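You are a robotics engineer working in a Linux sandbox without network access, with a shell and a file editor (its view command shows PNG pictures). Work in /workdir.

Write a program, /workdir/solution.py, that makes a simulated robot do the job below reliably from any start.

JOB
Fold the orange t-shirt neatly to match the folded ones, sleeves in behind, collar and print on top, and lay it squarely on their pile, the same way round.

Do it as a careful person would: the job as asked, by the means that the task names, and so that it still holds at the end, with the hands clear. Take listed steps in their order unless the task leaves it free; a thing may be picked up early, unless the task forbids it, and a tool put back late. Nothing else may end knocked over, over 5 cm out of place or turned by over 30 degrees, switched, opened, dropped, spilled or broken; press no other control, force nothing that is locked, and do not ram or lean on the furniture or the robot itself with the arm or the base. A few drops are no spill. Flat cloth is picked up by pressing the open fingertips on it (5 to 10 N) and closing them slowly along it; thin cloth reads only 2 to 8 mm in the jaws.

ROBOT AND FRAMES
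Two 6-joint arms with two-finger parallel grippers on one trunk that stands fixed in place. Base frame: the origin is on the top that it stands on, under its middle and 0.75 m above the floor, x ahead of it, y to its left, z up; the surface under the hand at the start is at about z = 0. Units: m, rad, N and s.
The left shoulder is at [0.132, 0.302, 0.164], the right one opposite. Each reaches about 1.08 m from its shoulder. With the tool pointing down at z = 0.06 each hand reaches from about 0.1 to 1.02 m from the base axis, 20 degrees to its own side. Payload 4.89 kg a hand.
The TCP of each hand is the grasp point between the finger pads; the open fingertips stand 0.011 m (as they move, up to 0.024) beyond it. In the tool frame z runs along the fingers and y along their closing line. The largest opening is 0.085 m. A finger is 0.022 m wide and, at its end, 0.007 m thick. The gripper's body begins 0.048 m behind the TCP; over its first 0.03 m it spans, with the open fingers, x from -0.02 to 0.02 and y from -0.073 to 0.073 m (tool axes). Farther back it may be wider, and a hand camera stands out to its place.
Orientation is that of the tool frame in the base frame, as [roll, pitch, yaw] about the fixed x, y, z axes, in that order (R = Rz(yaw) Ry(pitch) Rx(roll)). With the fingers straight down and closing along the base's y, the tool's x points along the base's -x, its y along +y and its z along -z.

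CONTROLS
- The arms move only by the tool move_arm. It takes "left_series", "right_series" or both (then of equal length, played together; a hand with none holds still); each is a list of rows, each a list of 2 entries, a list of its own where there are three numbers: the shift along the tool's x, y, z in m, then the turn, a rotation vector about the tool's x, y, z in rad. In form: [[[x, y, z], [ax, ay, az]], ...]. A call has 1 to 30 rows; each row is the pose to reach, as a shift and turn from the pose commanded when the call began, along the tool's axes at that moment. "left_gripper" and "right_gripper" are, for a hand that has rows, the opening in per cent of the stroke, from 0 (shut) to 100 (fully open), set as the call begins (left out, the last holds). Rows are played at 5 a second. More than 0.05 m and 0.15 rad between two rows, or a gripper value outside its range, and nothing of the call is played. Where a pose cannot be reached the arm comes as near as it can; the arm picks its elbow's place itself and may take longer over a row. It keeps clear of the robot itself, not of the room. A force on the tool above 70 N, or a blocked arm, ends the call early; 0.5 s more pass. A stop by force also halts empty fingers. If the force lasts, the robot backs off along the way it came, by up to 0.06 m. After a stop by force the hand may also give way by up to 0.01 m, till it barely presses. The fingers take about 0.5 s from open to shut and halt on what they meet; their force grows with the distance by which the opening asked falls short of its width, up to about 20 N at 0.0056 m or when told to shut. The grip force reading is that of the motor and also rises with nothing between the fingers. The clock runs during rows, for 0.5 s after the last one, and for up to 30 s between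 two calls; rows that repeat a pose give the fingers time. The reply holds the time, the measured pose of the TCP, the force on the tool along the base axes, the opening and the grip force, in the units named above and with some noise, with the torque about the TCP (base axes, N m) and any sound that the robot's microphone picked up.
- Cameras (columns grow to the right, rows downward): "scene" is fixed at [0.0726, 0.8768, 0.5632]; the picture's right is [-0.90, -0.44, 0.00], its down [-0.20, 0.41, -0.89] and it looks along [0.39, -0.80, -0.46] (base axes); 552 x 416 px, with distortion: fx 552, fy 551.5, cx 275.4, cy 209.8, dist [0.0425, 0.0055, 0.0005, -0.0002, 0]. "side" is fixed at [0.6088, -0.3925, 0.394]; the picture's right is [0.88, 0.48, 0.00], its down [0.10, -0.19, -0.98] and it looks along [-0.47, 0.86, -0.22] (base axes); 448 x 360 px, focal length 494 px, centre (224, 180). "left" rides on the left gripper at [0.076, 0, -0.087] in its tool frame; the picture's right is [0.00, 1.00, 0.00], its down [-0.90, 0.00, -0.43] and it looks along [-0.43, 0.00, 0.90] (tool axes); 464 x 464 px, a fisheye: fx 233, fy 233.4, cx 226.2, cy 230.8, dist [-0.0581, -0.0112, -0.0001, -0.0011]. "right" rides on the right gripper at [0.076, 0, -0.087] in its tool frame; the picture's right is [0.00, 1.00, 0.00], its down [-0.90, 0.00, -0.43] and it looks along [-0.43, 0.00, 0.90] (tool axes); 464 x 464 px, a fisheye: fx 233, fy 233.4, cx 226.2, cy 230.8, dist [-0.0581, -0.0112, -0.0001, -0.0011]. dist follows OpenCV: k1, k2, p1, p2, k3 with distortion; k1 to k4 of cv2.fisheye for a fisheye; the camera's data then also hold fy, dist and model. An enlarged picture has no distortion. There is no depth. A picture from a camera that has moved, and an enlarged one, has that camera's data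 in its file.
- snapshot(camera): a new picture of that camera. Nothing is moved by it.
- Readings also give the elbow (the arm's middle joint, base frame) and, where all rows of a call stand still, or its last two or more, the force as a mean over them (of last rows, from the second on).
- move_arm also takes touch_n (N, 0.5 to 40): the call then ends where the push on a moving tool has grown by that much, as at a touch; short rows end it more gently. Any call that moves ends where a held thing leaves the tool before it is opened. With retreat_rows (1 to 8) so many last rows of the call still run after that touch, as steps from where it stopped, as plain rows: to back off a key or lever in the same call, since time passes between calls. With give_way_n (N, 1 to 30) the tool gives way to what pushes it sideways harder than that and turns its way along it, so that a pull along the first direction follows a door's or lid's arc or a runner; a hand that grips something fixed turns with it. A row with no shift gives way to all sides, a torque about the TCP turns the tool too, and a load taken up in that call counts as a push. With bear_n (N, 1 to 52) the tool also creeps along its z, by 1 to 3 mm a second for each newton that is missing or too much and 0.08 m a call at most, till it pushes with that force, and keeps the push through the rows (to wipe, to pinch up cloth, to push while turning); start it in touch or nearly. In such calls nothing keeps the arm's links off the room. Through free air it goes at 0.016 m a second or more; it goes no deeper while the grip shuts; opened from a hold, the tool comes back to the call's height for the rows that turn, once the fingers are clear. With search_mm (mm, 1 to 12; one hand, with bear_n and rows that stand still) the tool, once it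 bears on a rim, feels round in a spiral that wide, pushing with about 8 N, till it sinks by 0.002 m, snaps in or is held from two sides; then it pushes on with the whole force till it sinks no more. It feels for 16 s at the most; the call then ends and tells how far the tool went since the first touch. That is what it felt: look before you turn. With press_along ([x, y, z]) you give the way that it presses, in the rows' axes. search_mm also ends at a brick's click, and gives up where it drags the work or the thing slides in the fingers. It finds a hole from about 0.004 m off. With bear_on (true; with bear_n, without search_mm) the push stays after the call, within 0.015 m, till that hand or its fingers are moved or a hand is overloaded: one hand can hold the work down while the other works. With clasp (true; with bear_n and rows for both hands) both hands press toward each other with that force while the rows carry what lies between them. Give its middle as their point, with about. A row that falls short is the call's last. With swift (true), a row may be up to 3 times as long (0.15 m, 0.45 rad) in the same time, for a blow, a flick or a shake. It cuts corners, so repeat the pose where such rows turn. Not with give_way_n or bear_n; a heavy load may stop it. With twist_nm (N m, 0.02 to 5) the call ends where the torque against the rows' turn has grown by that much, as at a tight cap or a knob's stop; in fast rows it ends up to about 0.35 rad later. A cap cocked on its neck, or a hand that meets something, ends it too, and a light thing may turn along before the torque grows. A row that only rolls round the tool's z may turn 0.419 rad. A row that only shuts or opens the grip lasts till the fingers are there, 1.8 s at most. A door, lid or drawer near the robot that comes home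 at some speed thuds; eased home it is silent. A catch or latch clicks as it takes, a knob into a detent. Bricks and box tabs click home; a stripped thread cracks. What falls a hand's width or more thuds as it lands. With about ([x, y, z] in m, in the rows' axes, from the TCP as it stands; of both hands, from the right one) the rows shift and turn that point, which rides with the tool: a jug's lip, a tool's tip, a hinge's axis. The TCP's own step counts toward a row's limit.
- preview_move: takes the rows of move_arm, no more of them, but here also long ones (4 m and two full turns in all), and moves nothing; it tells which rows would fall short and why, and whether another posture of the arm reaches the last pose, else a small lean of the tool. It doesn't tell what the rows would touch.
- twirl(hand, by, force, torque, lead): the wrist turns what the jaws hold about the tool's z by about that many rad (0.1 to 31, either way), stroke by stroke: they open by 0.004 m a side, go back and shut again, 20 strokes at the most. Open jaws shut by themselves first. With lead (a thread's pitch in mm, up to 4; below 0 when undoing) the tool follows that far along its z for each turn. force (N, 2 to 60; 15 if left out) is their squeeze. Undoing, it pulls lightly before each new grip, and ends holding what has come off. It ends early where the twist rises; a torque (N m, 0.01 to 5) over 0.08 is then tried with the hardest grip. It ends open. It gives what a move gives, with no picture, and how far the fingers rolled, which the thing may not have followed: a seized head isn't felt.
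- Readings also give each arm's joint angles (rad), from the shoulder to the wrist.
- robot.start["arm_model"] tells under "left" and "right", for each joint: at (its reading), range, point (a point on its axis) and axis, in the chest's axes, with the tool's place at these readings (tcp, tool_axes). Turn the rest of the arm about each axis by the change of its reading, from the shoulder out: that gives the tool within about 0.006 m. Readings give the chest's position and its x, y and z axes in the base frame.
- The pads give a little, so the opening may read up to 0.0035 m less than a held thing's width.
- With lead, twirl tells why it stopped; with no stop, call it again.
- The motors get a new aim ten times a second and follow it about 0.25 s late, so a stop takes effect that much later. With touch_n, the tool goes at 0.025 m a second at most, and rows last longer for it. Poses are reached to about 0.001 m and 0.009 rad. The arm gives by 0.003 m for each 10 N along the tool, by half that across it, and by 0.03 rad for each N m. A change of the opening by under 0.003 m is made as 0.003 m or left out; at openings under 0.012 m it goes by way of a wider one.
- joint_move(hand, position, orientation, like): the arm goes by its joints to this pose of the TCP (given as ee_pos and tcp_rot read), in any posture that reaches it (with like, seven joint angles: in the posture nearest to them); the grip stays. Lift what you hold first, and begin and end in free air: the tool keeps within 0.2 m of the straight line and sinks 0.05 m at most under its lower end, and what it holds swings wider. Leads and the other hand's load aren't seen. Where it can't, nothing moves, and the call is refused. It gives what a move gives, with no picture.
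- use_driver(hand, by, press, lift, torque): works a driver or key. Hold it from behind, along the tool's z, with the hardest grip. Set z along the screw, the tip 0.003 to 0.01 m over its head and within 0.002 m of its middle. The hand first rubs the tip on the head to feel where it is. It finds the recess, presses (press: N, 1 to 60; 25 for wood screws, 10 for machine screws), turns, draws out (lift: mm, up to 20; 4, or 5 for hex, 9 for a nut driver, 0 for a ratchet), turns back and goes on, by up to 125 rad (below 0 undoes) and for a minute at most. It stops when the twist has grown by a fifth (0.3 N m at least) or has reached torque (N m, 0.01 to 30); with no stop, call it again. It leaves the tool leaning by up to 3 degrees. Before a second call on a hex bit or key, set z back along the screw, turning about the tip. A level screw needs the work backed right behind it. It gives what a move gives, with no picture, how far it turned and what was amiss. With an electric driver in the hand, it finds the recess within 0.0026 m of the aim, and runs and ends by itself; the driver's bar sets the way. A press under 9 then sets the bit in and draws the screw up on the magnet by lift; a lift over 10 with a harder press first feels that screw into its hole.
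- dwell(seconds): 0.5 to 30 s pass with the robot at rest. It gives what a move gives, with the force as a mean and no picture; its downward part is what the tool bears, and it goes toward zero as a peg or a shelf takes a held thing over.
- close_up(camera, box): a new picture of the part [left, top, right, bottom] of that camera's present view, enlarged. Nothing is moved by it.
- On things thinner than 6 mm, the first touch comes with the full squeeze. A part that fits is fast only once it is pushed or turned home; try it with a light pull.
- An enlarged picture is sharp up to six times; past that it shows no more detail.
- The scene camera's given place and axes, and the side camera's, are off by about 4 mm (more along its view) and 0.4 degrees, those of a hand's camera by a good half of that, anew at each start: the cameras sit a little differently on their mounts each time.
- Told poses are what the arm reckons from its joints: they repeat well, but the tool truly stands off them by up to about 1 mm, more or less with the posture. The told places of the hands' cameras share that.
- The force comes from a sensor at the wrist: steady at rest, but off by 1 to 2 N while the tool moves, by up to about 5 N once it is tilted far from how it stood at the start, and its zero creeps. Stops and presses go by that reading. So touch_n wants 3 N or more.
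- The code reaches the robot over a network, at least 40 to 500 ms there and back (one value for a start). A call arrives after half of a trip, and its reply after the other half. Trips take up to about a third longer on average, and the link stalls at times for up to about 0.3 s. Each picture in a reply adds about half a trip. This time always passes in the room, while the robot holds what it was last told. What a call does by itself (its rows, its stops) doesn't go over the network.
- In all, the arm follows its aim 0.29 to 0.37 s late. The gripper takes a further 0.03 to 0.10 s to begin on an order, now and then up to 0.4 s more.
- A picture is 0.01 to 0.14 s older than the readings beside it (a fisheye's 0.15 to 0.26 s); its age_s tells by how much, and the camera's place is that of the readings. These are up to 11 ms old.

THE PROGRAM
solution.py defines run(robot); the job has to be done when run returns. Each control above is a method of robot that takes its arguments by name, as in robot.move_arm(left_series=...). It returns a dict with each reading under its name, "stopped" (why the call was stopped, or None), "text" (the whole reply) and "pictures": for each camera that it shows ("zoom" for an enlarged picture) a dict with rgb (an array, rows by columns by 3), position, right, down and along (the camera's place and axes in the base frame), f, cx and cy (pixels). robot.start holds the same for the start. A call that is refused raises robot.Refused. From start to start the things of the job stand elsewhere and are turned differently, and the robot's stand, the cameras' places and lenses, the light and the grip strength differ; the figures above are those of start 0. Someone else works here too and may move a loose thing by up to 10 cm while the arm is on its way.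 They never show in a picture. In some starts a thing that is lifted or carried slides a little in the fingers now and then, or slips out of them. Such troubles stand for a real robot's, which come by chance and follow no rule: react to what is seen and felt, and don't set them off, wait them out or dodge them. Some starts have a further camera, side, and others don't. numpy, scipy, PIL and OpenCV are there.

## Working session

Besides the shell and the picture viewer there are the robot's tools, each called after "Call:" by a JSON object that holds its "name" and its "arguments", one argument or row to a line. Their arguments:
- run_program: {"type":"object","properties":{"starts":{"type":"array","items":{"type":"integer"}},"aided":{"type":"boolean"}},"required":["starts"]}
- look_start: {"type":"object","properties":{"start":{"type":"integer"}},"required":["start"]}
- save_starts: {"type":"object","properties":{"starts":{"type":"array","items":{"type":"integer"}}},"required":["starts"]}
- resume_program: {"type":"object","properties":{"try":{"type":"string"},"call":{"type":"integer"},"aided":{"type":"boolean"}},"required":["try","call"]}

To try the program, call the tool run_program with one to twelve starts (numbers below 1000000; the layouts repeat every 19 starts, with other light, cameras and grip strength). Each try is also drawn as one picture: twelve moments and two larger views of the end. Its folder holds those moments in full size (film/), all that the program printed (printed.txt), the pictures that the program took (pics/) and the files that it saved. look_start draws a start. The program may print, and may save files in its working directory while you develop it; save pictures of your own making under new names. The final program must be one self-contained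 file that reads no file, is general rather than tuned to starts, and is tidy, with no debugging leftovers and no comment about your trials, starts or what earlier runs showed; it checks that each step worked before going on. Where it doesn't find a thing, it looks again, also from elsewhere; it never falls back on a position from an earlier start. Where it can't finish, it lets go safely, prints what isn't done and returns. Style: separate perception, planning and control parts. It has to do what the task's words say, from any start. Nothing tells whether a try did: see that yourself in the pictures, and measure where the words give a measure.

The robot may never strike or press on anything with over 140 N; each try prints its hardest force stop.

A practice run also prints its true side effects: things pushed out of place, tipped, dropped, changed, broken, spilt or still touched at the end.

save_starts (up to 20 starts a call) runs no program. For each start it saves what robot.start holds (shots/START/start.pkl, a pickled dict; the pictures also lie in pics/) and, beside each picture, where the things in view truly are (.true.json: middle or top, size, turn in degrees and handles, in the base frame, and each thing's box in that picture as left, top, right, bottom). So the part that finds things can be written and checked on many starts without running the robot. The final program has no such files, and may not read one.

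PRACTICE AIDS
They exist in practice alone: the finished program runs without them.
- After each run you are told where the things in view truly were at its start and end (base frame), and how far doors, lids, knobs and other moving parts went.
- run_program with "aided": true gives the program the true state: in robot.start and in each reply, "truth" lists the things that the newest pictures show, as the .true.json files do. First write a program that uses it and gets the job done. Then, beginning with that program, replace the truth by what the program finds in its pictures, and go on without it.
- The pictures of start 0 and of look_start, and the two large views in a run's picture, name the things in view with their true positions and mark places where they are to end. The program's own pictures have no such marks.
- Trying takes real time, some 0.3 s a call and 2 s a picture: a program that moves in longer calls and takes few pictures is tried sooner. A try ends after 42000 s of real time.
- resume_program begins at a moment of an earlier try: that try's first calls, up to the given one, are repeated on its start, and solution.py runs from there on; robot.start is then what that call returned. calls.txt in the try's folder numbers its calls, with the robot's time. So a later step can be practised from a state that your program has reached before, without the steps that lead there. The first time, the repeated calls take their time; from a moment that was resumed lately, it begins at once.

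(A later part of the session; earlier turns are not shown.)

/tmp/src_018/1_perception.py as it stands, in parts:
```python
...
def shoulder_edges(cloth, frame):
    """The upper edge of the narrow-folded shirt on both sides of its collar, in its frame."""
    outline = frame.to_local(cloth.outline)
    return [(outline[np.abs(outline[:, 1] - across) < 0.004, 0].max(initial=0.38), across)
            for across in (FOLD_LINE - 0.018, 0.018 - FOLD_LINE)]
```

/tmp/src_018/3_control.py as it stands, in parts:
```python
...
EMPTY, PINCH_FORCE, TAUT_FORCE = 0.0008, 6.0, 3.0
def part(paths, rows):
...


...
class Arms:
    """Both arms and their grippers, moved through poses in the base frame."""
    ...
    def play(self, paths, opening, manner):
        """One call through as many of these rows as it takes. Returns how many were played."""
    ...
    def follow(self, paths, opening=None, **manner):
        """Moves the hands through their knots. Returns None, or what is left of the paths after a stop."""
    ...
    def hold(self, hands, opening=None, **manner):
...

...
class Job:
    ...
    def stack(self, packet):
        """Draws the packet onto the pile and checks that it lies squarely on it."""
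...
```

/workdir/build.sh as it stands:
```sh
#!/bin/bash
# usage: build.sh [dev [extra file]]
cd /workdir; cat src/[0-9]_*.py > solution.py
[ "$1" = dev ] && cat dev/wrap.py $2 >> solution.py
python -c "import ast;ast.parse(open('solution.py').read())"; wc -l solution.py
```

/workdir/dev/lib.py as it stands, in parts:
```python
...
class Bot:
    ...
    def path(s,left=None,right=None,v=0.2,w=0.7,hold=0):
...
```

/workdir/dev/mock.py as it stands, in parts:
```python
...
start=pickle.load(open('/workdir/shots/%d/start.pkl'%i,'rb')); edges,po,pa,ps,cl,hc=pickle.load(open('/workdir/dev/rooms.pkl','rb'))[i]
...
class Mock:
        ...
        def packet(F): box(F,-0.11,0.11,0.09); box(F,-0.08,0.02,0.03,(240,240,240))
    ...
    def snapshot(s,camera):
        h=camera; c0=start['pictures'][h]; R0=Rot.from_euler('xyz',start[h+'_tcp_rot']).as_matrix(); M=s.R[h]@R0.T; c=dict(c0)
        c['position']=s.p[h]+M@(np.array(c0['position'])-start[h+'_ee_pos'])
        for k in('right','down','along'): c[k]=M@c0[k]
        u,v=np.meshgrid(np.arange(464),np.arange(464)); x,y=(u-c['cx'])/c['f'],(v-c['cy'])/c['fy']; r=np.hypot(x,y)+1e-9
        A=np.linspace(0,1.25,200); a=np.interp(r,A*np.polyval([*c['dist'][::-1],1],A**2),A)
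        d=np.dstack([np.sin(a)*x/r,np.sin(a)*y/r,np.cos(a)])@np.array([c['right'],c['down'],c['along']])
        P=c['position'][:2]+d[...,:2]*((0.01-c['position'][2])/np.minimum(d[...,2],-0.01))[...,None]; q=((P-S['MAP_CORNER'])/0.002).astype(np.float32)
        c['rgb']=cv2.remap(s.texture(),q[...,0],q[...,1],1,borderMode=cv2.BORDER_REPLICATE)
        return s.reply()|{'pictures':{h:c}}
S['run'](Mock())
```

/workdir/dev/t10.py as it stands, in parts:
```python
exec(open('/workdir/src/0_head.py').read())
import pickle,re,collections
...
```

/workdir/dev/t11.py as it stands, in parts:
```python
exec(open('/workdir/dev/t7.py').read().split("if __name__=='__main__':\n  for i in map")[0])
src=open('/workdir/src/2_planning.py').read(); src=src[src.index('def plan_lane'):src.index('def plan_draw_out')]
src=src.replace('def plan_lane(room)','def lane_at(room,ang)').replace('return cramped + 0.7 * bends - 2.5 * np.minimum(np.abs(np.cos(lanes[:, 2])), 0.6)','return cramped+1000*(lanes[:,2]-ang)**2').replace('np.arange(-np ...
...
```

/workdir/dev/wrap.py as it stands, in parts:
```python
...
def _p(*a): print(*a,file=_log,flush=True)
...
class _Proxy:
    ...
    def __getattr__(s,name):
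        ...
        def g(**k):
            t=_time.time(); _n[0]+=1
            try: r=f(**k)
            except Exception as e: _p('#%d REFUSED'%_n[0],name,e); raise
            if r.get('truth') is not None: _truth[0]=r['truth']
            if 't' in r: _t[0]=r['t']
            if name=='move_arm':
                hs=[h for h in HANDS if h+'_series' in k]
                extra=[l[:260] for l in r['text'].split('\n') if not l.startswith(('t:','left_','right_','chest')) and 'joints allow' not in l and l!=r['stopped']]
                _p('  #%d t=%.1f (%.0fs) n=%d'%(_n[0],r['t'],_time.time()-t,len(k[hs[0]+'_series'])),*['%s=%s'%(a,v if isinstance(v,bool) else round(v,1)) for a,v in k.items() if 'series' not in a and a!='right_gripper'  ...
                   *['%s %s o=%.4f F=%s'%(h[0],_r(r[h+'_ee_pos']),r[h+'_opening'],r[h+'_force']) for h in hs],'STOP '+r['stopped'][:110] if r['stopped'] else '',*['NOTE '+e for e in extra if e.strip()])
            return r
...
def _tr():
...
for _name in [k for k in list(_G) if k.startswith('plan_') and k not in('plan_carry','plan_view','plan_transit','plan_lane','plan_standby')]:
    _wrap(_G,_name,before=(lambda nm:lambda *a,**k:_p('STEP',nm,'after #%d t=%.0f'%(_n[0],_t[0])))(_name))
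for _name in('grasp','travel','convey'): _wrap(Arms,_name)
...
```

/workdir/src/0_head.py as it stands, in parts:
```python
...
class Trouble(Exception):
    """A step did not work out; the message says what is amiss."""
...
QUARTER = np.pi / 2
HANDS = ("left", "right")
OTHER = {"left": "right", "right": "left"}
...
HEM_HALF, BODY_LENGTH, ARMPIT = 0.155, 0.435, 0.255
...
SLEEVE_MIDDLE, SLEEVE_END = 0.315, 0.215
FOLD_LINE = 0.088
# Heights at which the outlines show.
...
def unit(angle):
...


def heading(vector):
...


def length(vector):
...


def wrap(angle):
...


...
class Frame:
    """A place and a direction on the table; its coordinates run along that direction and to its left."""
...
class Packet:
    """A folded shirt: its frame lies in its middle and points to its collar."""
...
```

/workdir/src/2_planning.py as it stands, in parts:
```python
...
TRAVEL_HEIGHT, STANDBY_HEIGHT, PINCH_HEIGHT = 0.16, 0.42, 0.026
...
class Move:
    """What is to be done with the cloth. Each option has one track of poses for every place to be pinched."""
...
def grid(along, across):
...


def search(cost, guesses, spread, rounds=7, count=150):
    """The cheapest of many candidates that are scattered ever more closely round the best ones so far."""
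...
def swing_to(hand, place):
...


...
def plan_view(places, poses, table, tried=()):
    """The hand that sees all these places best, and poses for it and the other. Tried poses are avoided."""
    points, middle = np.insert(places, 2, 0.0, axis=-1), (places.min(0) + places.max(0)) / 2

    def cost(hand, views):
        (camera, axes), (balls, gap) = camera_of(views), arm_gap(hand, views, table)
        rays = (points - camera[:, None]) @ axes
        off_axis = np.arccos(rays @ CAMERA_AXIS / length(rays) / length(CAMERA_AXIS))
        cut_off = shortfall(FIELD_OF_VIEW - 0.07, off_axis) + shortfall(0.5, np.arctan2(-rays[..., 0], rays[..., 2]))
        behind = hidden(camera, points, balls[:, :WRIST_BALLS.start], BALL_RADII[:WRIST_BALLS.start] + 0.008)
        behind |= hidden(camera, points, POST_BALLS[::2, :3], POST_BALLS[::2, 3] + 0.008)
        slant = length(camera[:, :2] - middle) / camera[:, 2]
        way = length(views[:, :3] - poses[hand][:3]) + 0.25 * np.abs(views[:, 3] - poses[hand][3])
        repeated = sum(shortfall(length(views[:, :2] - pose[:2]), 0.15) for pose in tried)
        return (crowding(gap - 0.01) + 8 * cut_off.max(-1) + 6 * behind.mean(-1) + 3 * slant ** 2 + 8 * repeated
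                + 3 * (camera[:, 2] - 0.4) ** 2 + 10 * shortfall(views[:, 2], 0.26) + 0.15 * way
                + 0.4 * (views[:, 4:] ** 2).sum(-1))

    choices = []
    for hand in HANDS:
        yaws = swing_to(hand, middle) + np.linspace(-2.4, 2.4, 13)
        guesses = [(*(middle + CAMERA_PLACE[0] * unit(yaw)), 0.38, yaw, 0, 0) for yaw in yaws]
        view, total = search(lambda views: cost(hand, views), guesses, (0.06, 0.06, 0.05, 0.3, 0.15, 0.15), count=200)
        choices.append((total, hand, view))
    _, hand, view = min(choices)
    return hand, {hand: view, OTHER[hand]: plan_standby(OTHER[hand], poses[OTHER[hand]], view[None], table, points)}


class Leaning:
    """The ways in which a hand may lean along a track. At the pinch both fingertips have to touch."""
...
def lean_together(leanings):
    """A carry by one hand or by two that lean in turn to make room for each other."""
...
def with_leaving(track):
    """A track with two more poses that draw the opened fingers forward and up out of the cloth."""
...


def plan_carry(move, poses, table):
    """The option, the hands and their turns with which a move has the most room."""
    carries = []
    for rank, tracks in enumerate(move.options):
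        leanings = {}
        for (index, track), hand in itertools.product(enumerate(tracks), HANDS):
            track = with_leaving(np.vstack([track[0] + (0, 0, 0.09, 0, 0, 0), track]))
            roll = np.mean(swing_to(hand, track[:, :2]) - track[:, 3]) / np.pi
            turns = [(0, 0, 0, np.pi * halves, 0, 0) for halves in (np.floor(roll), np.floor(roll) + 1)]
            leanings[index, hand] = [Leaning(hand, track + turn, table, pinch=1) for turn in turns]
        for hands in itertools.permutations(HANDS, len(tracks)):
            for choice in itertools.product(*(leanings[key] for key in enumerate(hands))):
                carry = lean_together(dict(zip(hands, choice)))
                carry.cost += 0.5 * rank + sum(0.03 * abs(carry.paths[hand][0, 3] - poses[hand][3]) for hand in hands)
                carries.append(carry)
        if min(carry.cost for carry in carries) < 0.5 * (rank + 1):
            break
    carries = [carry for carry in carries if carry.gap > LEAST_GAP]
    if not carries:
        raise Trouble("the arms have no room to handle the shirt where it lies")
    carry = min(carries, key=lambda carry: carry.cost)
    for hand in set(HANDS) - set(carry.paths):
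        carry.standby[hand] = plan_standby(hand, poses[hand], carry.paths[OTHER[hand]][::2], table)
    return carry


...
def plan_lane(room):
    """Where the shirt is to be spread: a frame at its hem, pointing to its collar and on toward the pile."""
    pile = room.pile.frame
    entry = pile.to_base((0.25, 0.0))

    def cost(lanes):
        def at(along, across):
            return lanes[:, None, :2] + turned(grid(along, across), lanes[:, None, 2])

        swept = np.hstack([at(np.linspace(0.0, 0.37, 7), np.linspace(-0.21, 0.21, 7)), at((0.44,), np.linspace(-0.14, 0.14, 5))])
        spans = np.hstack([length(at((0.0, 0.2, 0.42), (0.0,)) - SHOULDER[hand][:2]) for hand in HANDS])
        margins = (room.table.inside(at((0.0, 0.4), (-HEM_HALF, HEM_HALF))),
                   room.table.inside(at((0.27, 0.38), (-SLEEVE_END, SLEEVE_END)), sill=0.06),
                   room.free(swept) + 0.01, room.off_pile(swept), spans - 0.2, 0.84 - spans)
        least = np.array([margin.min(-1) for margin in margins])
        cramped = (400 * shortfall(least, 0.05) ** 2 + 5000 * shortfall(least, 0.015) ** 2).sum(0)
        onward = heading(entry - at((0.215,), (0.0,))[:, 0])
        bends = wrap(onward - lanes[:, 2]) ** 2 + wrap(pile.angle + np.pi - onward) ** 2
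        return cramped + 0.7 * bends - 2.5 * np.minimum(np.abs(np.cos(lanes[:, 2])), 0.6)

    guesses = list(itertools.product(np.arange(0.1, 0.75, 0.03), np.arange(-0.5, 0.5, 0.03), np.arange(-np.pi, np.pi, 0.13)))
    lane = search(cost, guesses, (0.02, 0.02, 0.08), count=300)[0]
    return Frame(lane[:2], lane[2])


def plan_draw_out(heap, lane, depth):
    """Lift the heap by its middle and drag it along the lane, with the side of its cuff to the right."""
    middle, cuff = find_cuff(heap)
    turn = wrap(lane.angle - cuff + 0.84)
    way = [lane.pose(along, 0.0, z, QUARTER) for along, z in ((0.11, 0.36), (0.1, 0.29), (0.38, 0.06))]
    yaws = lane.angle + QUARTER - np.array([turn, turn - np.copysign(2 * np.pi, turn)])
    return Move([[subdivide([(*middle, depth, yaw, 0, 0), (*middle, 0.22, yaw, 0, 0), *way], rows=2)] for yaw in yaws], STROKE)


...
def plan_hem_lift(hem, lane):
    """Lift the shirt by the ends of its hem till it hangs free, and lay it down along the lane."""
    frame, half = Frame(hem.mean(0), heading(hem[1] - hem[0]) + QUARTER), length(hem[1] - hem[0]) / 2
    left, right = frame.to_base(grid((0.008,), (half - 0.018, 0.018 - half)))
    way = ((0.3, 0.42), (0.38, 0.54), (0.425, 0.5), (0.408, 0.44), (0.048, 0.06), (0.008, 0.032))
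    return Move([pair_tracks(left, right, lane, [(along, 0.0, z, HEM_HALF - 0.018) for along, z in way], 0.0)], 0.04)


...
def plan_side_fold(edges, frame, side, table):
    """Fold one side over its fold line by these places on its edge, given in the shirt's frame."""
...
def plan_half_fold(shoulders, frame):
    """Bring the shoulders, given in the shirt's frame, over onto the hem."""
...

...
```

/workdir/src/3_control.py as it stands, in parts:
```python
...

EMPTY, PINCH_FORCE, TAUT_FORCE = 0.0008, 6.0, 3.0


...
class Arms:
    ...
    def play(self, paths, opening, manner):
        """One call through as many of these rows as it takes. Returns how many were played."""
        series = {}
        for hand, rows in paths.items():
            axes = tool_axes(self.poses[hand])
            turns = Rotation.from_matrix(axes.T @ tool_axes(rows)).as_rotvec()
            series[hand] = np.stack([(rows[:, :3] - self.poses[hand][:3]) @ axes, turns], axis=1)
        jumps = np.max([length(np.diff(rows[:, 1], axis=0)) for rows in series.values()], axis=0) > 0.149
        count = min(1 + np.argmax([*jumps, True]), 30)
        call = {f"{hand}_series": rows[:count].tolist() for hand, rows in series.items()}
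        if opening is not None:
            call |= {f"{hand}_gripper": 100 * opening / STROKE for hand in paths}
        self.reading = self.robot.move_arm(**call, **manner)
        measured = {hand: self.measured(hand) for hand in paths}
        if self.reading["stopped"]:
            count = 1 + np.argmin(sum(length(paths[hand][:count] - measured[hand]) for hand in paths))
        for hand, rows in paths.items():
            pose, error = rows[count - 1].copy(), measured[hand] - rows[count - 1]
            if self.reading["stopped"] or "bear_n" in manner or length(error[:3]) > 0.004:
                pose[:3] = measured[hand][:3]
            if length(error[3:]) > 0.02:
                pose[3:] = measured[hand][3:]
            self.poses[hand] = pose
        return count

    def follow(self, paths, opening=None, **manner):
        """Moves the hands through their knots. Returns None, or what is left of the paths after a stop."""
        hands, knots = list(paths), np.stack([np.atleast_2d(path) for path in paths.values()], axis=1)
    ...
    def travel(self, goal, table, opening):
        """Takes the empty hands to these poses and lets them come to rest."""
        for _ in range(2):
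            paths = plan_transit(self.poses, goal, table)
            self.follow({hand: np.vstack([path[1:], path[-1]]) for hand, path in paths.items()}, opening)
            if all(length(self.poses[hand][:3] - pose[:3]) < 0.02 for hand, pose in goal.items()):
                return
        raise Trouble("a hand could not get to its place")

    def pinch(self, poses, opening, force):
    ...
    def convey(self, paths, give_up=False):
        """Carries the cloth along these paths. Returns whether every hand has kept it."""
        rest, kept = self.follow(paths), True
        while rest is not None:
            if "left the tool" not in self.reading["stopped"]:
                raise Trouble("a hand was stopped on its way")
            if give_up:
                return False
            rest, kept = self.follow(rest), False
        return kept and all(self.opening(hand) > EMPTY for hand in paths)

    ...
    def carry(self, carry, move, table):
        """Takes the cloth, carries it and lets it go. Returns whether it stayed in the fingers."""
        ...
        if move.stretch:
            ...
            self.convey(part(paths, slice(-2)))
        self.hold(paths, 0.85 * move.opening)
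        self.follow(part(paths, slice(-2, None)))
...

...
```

```bash
cd /workdir; export OMP_NUM_THREADS=1 OPENBLAS_NUM_THREADS=1; cat > dev/ed.py <<'EOF'
H,V,P,C='/workdir/src/0_head.py','/workdir/src/1_perception.py','/workdir/src/2_planning.py','/workdir/src/3_control.py'
def sub(f,a,b):
    s=open(f).read(); assert s.count(a)==1,(a,s.count(a)); open(f,'w').write(s.replace(a,b))
def block(f,first,until,new):
    s=open(f).read(); assert s.count(first)==1,(first,s.count(first)); i=s.index(first); j=s.index(until,i+1) if until else len(s); open(f,'w').write(s[:i]+new+s[j:])
EOF
python - <<'EOF'
exec(open('/workdir/dev/ed.py').read())
sub(H,"FOLD_LINE = 0.088","FOLD_LINE = 0.092")
sub(V,"for across in (FOLD_LINE - 0.018, 0.018 - FOLD_LINE)]","for across in (FOLD_LINE - 0.017, 0.017 - FOLD_LINE)]")
block(P,"    guesses = list(itertools.product(np.arange(0.1, 0.75","def plan_draw_out","""    def folding_cost(lane):
        move = plan_half_fold(grid((0.42,), (SHOULDER_PINCH, -SHOULDER_PINCH)), lane)
        return min(carry.cost for carry in carries_of(move.options[0], room.table))

    places = grid(np.arange(0.1, 0.75, 0.03), np.arange(-0.5, 0.5, 0.03))
    found = [search(cost, np.insert(places, 2, angle, axis=1), (0.02, 0.02, 0.03)) for angle in np.radians(np.arange(-180, 180, 12))]
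    lanes = [(total, Frame(lane[:2], lane[2])) for lane, total in sorted(found, key=lambda pair: pair[1])[:10]]
    return min(lanes, key=lambda pair: pair[0] + 0.6 * folding_cost(pair[1]))[1]


""")
sub(P,"return cramped + 0.7 * bends - 2.5 * np.minimum(np.abs(np.cos(lanes[:, 2])), 0.6)","return cramped + 0.4 * bends - 2.5 * np.minimum(np.abs(np.cos(lanes[:, 2])), 0.6)")
sub(H,"FOLD_LINE = 0.092\n","FOLD_LINE, SHOULDER_PINCH = 0.092, 0.075\n")
sub(V,"for across in (FOLD_LINE - 0.017, 0.017 - FOLD_LINE)]","for across in (SHOULDER_PINCH, -SHOULDER_PINCH)]")
block(P,"def plan_carry(move, poses, table):","    carries = [carry for carry in carries if",'''def carries_of(tracks, table):
    """Every way to share these tracks among the hands and to turn the hands on them."""
    leanings = {}
    for (index, track), hand in itertools.product(enumerate(tracks), HANDS):
        track = with_leaving(np.vstack([track[0] + (0, 0, 0.09, 0, 0, 0), track]))
        roll = np.mean(swing_to(hand, track[:, :2]) - track[:, 3]) / np.pi
        turns = [(0, 0, 0, np.pi * halves, 0, 0) for halves in (np.floor(roll), np.floor(roll) + 1)]
        leanings[index, hand] = [Leaning(hand, track + turn, table, pinch=1) for turn in turns]
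    return [lean_together(dict(zip(hands, choice))) for hands in itertools.permutations(HANDS, len(tracks))
            for choice in itertools.product(*(leanings[key] for key in enumerate(hands)))]


def plan_carry(move, poses, table):
    """The option, the hands and their turns with which a move has the most room."""
    carries = []
    for rank, tracks in enumerate(move.options):
        for carry in carries_of(tracks, table):
            carry.cost += 0.5 * rank + sum(0.03 * abs(path[0, 3] - poses[hand][3]) for hand, path in carry.paths.items())
            carries.append(carry)
        if min(carry.cost for carry in carries) < 0.5 * (rank + 1) + 1:
            break
''')
sub(P,"way = ((0.3, 0.42), (0.38, 0.54), (0.425, 0.5), (0.408, 0.44), (0.048, 0.06), (0.008, 0.032))","way = ((0.3, 0.42), (0.37, 0.57), (0.43, 0.56), (0.408, 0.44), (0.048, 0.06), (0.008, 0.032))")
# control
sub(C,"""            self.poses[hand] = pose
        return count
""","""            self.poses[hand] = pose
        if self.reading["stopped"] and not any(reason in self.reading["stopped"] for reason in (SLIPPED, TOUCHED)):
            raise Trouble("a hand was stopped on its way")
        return count
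""")
sub(C,"EMPTY, PINCH_FORCE, TAUT_FORCE = 0.0008, 6.0, 3.0\n","""EMPTY, PINCH_FORCE, TAUT_FORCE, RELEASE_OPENING = 0.0008, 6.0, 3.0, 0.022
SLIPPED, TOUCHED = "left the tool", "as much as was asked"
""")
sub(C,"""            if "left the tool" not in self.reading["stopped"]:
                raise Trouble("a hand was stopped on its way")
""","")
sub(C,"""                return
        raise Trouble("a hand could not get to its place")""","""                return
            for hand in HANDS:
                away = unit(heading(self.poses[hand] - self.poses[OTHER[hand]]))
                self.follow({hand: self.poses[hand] + (*(0.04 * away), 0.02, 0, 0, 0)})
        raise Trouble("a hand could not get to its place")""")
sub(C,"self.hold(paths, 0.85 * move.opening)","self.hold(paths, max(move.opening - 0.018, RELEASE_OPENING))")
EOF
cat > dev/v1.py <<'EOF'

_S=int(_os.getcwd().split('start')[-1]); _K=(_S//19)%3
def plan_tow(packet, room):
    _p('STEP plan_tow variant','ABC'[_K])
    places, angles = tow_course(packet, room)
    way = np.concatenate([[0], np.cumsum(length(np.diff(places, axis=0)))])
    steps = np.linspace(0, way[-1], round(way[-1] / 0.03) + 1)
    x, y, yaw = (np.interp(steps, way, values) for values in (*places.T, angles + QUARTER))
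    prof=[((0.0, 0.1, 0.17, 0.23, 0.3), (0.078, 0.078, 0.108, 0.108, 0.04)),((0.0,0.21,0.27),(0.078,0.082,0.04)),((0,0.03,0.2,0.24),(0.08,0.1,0.29,0.325))][_K]
    z = np.minimum(np.interp(way[-1] - steps, *prof), PINCH_HEIGHT + (0.7,0.7,2.5)[_K] * steps)
    lean = np.minimum(steps/0.1,1)[:,None]*(0.3 if _K<2 else np.interp(way[-1]-steps,(0,0.15),(0.3,0))[:,None])*unit(yaw-QUARTER)
    m=Move([[np.stack([x, y, z, yaw, *lean.T], axis=-1)]], 0.04); _split[0]=('tow',int(np.argmax(way[-1]-steps<0.29))-1); return m
_tc=tow_course
def tow_course(packet,room):
    return _tc(Packet(packet.frame,packet.size+(0.006,0)),room)
_split=[None]
_phl=plan_hem_lift
def plan_hem_lift(*a):
    m=_phl(*a); z=m.options[0][0][:,2]; _split[0]=('hem',int(np.flatnonzero(z>0.555)[-1])); return m
_cv=Arms.convey
def _convey(self,paths,give_up=False):
    s,_split[0]=_split[0],None
    if s is None: return _cv(self,paths,give_up)
    k=_cv(self,part(paths,slice(s[1])))
    if s[0]=='hem' and _S%2:
        rows={h:[self.poses[h]+(0,0,dz,0,0,0) for dz in (-0.05,0.03,-0.05,0.03,0,0,0)] for h in paths}; _p('SHAKE'); self.play({h:np.array(r) for h,r in rows.items()},None,{'swift':True})
    for cam in (['scene']+(['side'] if 'side' in self.robot.start['pictures'] else []) if s[0]=='hem' else list(paths)):
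        r=self.robot.snapshot(camera=cam); cv2.imwrite('x_%s_%s.png'%(s[0],cam),r['pictures'][cam]['rgb'][:,:,::-1])
    _p('AT',s[0]); _tr()
    return _cv(self,part(paths,slice(s[1],None))) and k
Arms.convey=_convey
EOF
./build.sh dev dev/v1.py; cat dev/mock.py | head -60; (python dev/t7.py S2,S3,F-1,H,T 0 1 3 7 > /tmp/a.txt &  python dev/t7.py S2,S3,F-1,H,T 12 13 16 17 > /tmp/b.txt; wait); cat /tmp/a.txt /tmp/b.txt
```

```text
1345 solution.py
import sys,os,pickle,numpy as np,cv2,time
from scipy.spatial.transform import Rotation as Rot
i=int(sys.argv[1]); SLIP=[int(x) for x in sys.argv[2:]]
os.makedirs('/tmp/mock_start%d'%i,exist_ok=True); os.chdir('/tmp/mock_start%d'%i)
S={}; exec(open('/workdir/solution.py').read(),S)
start=pickle.load(open('/workdir/shots/%d/start.pkl'%i,'rb')); edges,po,pa,ps,cl,hc=pickle.load(open('/workdir/dev/rooms.pkl','rb'))[i]
MAP,Frame=S['MAP'],S['Frame']; T=S['Table'](edges)
class Mock:
    class Refused(Exception): pass
    def __init__(s):
        s.start=start; s.t=0; s.stage=0; s.o={h:0.085 for h in('left','right')}; s.shut=0; s.nc=0
        s.p={h:np.array(start[h+'_ee_pos']) for h in s.o}; s.R={h:Rot.from_euler('xyz',start[h+'_tcp_rot']).as_matrix() for h in s.o}; s.yaw={h:0. for h in s.o}
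    def reply(s,stopped=None):
        r={'t':s.t,'text':'','stopped':stopped}
        for h in s.o:
            r|={h+'_ee_pos':s.p[h].tolist(),h+'_tcp_rot':Rot.from_matrix(s.R[h]).as_euler('xyz').tolist(),h+'_opening':s.o[h],h+'_force':[0,0,0],h+'_joint angles':[0]*6+[S['SIDE'][h]*s.yaw[h]]}
        return r
    def move_arm(s,**k):
        stop=None; hs=[h for h in s.o if h+'_series' in k]; n=len(k[hs[0]+'_series']); assert 1<=n<=30
        if s.shut and n>6:
            s.nc+=1
            if s.nc in SLIP: n=n//2; stop='the held thing left the tool'
        if 'touch_n' in k: n=max(1,n-1); stop='the force on the tool changed'
        for h in hs:
            rows=np.array(k[h+'_series']); a=np.concatenate([np.zeros((1,2,3)),rows]); assert np.isfinite(a).all()
            assert np.linalg.norm(np.diff(a[:,0],axis=0),axis=1).max()<=0.05; Rs=Rot.from_rotvec(a[:,1]); assert (Rs[:-1].inv()*Rs[1:]).magnitude().max()<=0.15
            for j in range(1,n+1):
                y=np.arctan2(*-(s.R[h]@Rs[j].as_matrix())[1::-1,0]); s.yaw[h]+=S['wrap'](y-s.yaw[h])
            s.p[h]=s.p[h]+s.R[h]@rows[n-1,0]; s.R[h]=s.R[h]@Rs[n].as_matrix()
            if h+'_gripper' in k:
                g=k[h+'_gripper']; assert 0<=g<=100; s.o[h]=max(0.003,g*0.00085)
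                if g==0: s.shut=1
                elif s.shut==1: s.shut=0; s.stage+=1
                elif s.shut==2: s.shut=0
        if stop and 'left the' in stop: s.o[hs[0]]=0; s.shut=2 if s.stage==5 else 1
        s.t+=0.2*n+0.7; return s.reply(stop)
    def texture(s):
        im=np.zeros((700,700,3),np.uint8)+np.uint8([90,48,25]); im[T.inside(MAP,0.13)>0]=(200,195,195); im[T.inside(MAP)>0]=(128,132,125)
        def poly(F,P,c=(200,85,55)): cv2.fillPoly(im,[np.round((F.to_base(np.array(P,float))-S['MAP_CORNER'])/0.002).astype(np.int32)],c)
        def box(F,a,b,w,c=(200,85,55)): poly(F,[(a,w),(b,w),(b,-w),(a,-w)],c)
        def packet(F): box(F,-0.11,0.11,0.09); box(F,-0.08,0.02,0.03,(240,240,240))
        packet(Frame(po,pa)); L=S['_job'][0].lane; k=s.stage
        up=[(0,0.155),(0.255,0.16),(0.27,0.17),(0.3,0.21),(0.36,0.2),(0.403,0.125),(0.435,0.055)]; fo=[(0,0.088),(0.418,0.088),(0.435,0.055)]
        def mir(P): return [(a,-b) for a,b in P[::-1]]
        if k==0: F=Frame(hc,1.7); poly(F,0.082*S['unit'](np.arange(20)*np.pi/10)); box(F,0,0.125,0.03)
        if k==1: poly(L,[(0.12,0.11),(0.3,0.08),(0.42,0),(0.3,-0.08),(0.12,-0.11)])
        if k==2: poly(L,[(0.08,0.155),(0.33,0.16),(0.37,0.19),(0.37,-0.19),(0.33,-0.16),(0.08,-0.155)])
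        if k==3: poly(L,up+mir(up))
        if k==4: poly(L,fo+mir(up))
        if k==5: poly(L,fo+mir(fo))
        if k==6: packet(Frame(L.to_base((0.105,0)),L.angle+np.pi))
        return im
    def snapshot(s,camera):
        h=camera; c0=start['pictures'][h]; R0=Rot.from_euler('xyz',start[h+'_tcp_rot']).as_matrix(); M=s.R[h]@R0.T; c=dict(c0)
        c['position']=s.p[h]+M@(np.array(c0['position'])-start[h+'_ee_pos'])
        for k in('right','down','along'): c[k]=M@c0[k]
        u,v=np.meshgrid(np.arange(464),np.arange(464)); x,y=(u-c['cx'])/c['f'],(v-c['cy'])/c['fy']; r=np.hypot(x,y)+1e-9
        A=np.linspace(0,1.25,200); a=np.interp(r,A*np.polyval([*c['dist'][::-1],1],A**2),A)
        d=np.dstack([np.sin(a)*x/r,np.sin(a)*y/r,np.cos(a)])@np.array([c['right'],c['down'],c['along']])
        P=c['position'][:2]+d[...,:2]*((0.01-c['position'][2])/np.minimum(d[...,2],-0.01))[...,None]; q=((P-S['MAP_CORNER'])/0.002).astype(np.float32)
0 [0.513 0.225] -127
   S2 rl 0.5 [90, 90] []
   S3 rl 0.1 [-180, -180] []
   F-1 lr 0.1 [-180, -180] []
   H rl 0.3 [-90, 90] []
   T l 0.2 [90] []
1 [0.522 0.12 ] -136
   S2 rl 1.5 [90, 90] []
   S3 rl 1.3 [-180, -180] []
   F-1 lr 0.5 [-180, -180] []
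   H rl 0.4 [-90, 90] []
   T r 1.2 [-90] []
3 [0.519 0.192] -135
   S2 rl 2.5 [90, 90] []
   S3 rl 2.5 [-180, -180] ['r win 0.014 k1/21 b26']
   F-1 lr 0.4 [-180, -180] []
   H rl 0.6 [-90, 90] []
   T l 3.1 [90] ['l post 0.018 k30/38 b28']
7 [0.427 0.147] -125
   S2 rl 2.2 [90, 90] ['l post 0.017 k17/21 b40']
   S3 rl 1.1 [-180, -180] []
   F-1 lr 14.4 [-180, -90] ['r post -0.002 k0/14 b45']
   H rl 1.1 [-90, 90] []
   T r 0.2 [-90] []
12 [0.252 0.259] -18
   S2 lr 0.1 [90, 90] []
   S3 lr 0.8 [0, -180] []
   F-1 lr 0.4 [0, 0] []
   H lr 3.0 [-90, 90] ['apart 0.017 k20 b6 b48']
   T l 0.1 [90] []
13 [0.509 0.24 ] -127
   S2 rl 0.6 [90, 90] []
   S3 rl 0.1 [-180, -180] []
   F-1 lr 0.1 [-180, -180] []
   H rl 0.3 [-90, 90] []
   T l 0.2 [90] []
16 [0.523 0.238] -131
   S2 rl 0.5 [90, 90] []
   S3 rl 0.1 [-180, -180] []
   F-1 lr 0.1 [-180, -180] []
   H rl 0.3 [-90, 90] []
   T l 0.0 [90] []
17 [0.428 0.144] -126
   S2 rl 2.4 [90, 90] ['l post 0.016 k17/21 b40']
   S3 rl 1.2 [-180, -180] []
   F-1 lr 15.5 [-180, -90] ['r post -0.002 k0/14 b45']
   H rl 1.4 [-90, 90] ['apart 0.017 k1 b38 b6']
   T r 1.3 [-90] []
```

```bash
cd /workdir; export OMP_NUM_THREADS=1 OPENBLAS_NUM_THREADS=1; python - <<'EOF'
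exec(open('/workdir/dev/ed.py').read())
sub(P,"""        move = plan_half_fold(grid((0.42,), (SHOULDER_PINCH, -SHOULDER_PINCH)), lane)
        return min(carry.cost for carry in carries_of(move.options[0], room.table))
""","""        moves = [plan_half_fold(grid((0.42,), (SHOULDER_PINCH, -SHOULDER_PINCH)), lane)] + [
            plan_side_fold([(0.012, side * HEM_HALF), (SLEEVE_MIDDLE, side * SLEEVE_END)], lane, side, room.table) for side in (1, -1)]
        return sum(min(carry.cost for tracks in move.options[:2] for carry in carries_of(tracks, room.table)) for move in moves)
""")
sub(P,"[:10]]\n","[:8]]\n")
sub(P,"np.radians(np.arange(-180, 180, 12))","np.radians(np.arange(-180, 180, 10))")
EOF
./build.sh dev dev/v1.py; time (python dev/t7.py S2,S3,F1,F-1,H,T 1 3 7 > /tmp/a.txt &  python dev/t7.py S2,S3,F1,F-1,H,T 12 17 9 > /tmp/b.txt; wait); cat /tmp/a.txt /tmp/b.txt; sed -i "s/stop='the force on the tool changed'/stop='the force on the tool changed by as much as was asked'/" dev/mock.py; python dev/mock.py 7 | tail -3;  grep -E "STEP|CARRY|TROUBLE|Error" /tmp/mock_start7/log.txt | cut -c1-150
```

```text
1346 solution.py
1 [0.519 0.122] -135
   S2 rl 1.5 [90, 90] []
   S3 rl 1.3 [-180, -180] []
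   F1 lr 0.5 [-180, 90] []
   F-1 lr 0.5 [-180, -180] []
   H rl 0.3 [-90, 90] []
   T r 1.2 [-90] []
3 [0.52  0.192] -135
   S2 rl 2.6 [90, 90] []
   S3 rl 2.6 [-180, -180] ['r win 0.014 k1/21 b26']
   F1 lr 1.1 [-180, 90] []
   F-1 lr 0.4 [-180, -180] []
   H rl 0.6 [-90, 90] []
   T l 3.1 [90] ['l post 0.018 k30/38 b28']
7 [0.468 0.105] -142
   S2 rl 4.1 [90, 90] ['l post 0.012 k18/21 b41']
   S3 rl 2.3 [-180, -180] ['r win 0.016 k1/21 b27']
   F1 lr 0.4 [-180, -180] []
   F-1 lr 1.5 [-180, -180] ['r post 0.016 k1/14 b51']
   H rl 3.7 [-70, 110] []
   T r 0.2 [-90] []
12 [0.388 0.295] -65
   S2 lr 0.7 [90, 90] []
   S3 lr 1.2 [0, 0] []
   F1 lr 0.1 [0, 0] []
   F-1 lr 0.1 [0, 0] []
   H lr 3.8 [-90, 90] []
   T l 0.1 [90] []
17 [0.469 0.107] -142
   S2 rl 4.0 [90, 90] ['l post 0.013 k18/21 b41']
   S3 rl 2.4 [-180, -180] []
   F1 lr 0.5 [-180, -180] []
   F-1 lr 1.5 [-180, -180] ['r post 0.017 k1/14 b51']
   H rl 3.7 [-70, 110] []
   T r 1.2 [-90] []
9 [0.518 0.127] -135
   S2 rl 1.5 [90, 90] []
   S3 rl 1.3 [-180, -180] []
   F1 lr 0.5 [-180, 90] []
   F-1 lr 0.5 [-180, -180] []
   H rl 0.4 [-90, 90] []
   T r 1.3 [-90] []
CRASH
28 s real, t=64
STEP plan_half_fold after #9 t=9
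STEP plan_side_fold after #9 t=9
STEP plan_side_fold after #9 t=9
STEP plan_half_fold after #9 t=9
STEP plan_side_fold after #9 t=9
STEP plan_side_fold after #9 t=9
STEP plan_half_fold after #9 t=9
STEP plan_side_fold after #9 t=9
STEP plan_side_fold after #9 t=9
STEP plan_half_fold after #9 t=9
STEP plan_side_fold after #9 t=9
STEP plan_side_fold after #9 t=9
STEP plan_half_fold after #9 t=9
STEP plan_side_fold after #9 t=9
STEP plan_side_fold after #9 t=9
STEP plan_half_fold after #9 t=9
STEP plan_side_fold after #9 t=9
STEP plan_side_fold after #9 t=9
STEP plan_half_fold after #9 t=9
STEP plan_side_fold after #9 t=9
STEP plan_side_fold after #9 t=9
STEP plan_half_fold after #9 t=9
STEP plan_side_fold after #9 t=9
STEP plan_side_fold after #9 t=9
STEP plan_draw_out after #9 t=9
CARRY cost 0.0 gap 0.079 cpu 0.1 r [0.246, 0.159] yaw -40 lean [0.0, 0.0]
STEP plan_corner_lift after #19 t=31
CARRY cost 3.0 gap 0.016 cpu 1.6 r [0.428, -0.062] yaw -53 lean [-0.06, 0.08] l [0.309, 0.096] yaw -53 lean [0.0, 0.0]
STEP plan_hem_lift after #31 t=53
CARRY cost 2.1 gap 0.018 cpu 0.4 r [0.487, -0.065] yaw 37 lean [-0.16, -0.12] l [0.321, 0.155] yaw 37 lean [0.0, 0.0]
AssertionError
real	1m28.013s
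user	2m41.198s
sys	0m12.478s
```

```bash
cd /workdir; export OMP_NUM_THREADS=1 OPENBLAS_NUM_THREADS=1; sed -i "s/axis=1).max()<=0.05;/axis=1).max()<=(0.15 if k.get('swift') else 0.05);/; s/        h=camera; c0=/        h=camera if camera in s.o else 'left'; c0=/" dev/mock.py; tail -8 dev/mock.py | cut -c1-200; python - <<'EOF'
exec(open('/workdir/dev/ed.py').read())
sub('/workdir/dev/wrap.py',"lambda *a,**k:_p('STEP',nm,","lambda *a,**k:_job[0].lane and _p('STEP',nm,")
sub('/workdir/dev/wrap.py',"and 'joints allow' not in l","and 'joints allow' not in l and not l.startswith(('stops so far','hardest press'))")
EOF
sed -i "s/return {'pictures':{h:c}/return {'pictures':{camera:c}/; s/'pictures':{h:c}/'pictures':{camera:c}/" dev/mock.py; ./build.sh dev dev/v1.py; (python dev/mock.py 7 | tail -3 & python dev/mock.py 0 | tail -3; wait);  grep -E "STEP|CARRY|TROUBLE|Error|AT|SHAKE" /tmp/mock_start7/log.txt | cut -c1-150
```

```text
        for k in('right','down','along'): c[k]=M@c0[k]
        u,v=np.meshgrid(np.arange(464),np.arange(464)); x,y=(u-c['cx'])/c['f'],(v-c['cy'])/c['fy']; r=np.hypot(x,y)+1e-9
        A=np.linspace(0,1.25,200); a=np.interp(r,A*np.polyval([*c['dist'][::-1],1],A**2),A)
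        d=np.dstack([np.sin(a)*x/r,np.sin(a)*y/r,np.cos(a)])@np.array([c['right'],c['down'],c['along']])
        P=c['position'][:2]+d[...,:2]*((0.01-c['position'][2])/np.minimum(d[...,2],-0.01))[...,None]; q=((P-S['MAP_CORNER'])/0.002).astype(np.float32)
        c['rgb']=cv2.remap(s.texture(),q[...,0],q[...,1],1,borderMode=cv2.BORDER_REPLICATE)
        return s.reply()|{'pictures':{h:c}}
S['run'](Mock())
1346 solution.py
28 s real, t=137
38 s real, t=148
STEP plan_draw_out after #9 t=9
CARRY cost 0.0 gap 0.079 cpu 0.1 r [0.246, 0.159] yaw -40 lean [0.0, 0.0]
STEP plan_corner_lift after #19 t=31
CARRY cost 3.0 gap 0.016 cpu 1.7 r [0.428, -0.062] yaw -53 lean [-0.06, 0.08] l [0.309, 0.096] yaw -53 lean [0.0, 0.0]
STEP plan_hem_lift after #31 t=53
CARRY cost 2.1 gap 0.018 cpu 0.5 r [0.487, -0.065] yaw 37 lean [-0.16, -0.12] l [0.321, 0.155] yaw 37 lean [0.0, 0.0]
SHAKE
AT hem
STEP plan_side_fold after #47 t=79
CARRY cost 0.5 gap 0.022 cpu 0.3 l [0.554, -0.024] yaw 37 lean [0.0, 0.0] r [0.355, -0.245] yaw 37 lean [-0.08, -0.06]
STEP plan_side_fold after #57 t=93
CARRY cost 1.2 gap 0.020 cpu 0.3 l [0.377, 0.208] yaw 37 lean [0.0, 0.0] r [0.103, 0.069] yaw 37 lean [0.32, 0.24]
STEP plan_half_fold after #67 t=106
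CARRY cost 3.9 gap 0.018 cpu 4.0 r [0.183, -0.216] yaw 147 lean [0.25, -0.16] l [0.092, -0.097] yaw -53 lean [0.18, -0.24]
STEP plan_tow variant A
CARRY cost 0.7 gap 0.029 cpu 0.1 r [0.307, -0.028] yaw 127 lean [0.0, 0.0]
AT tow
```

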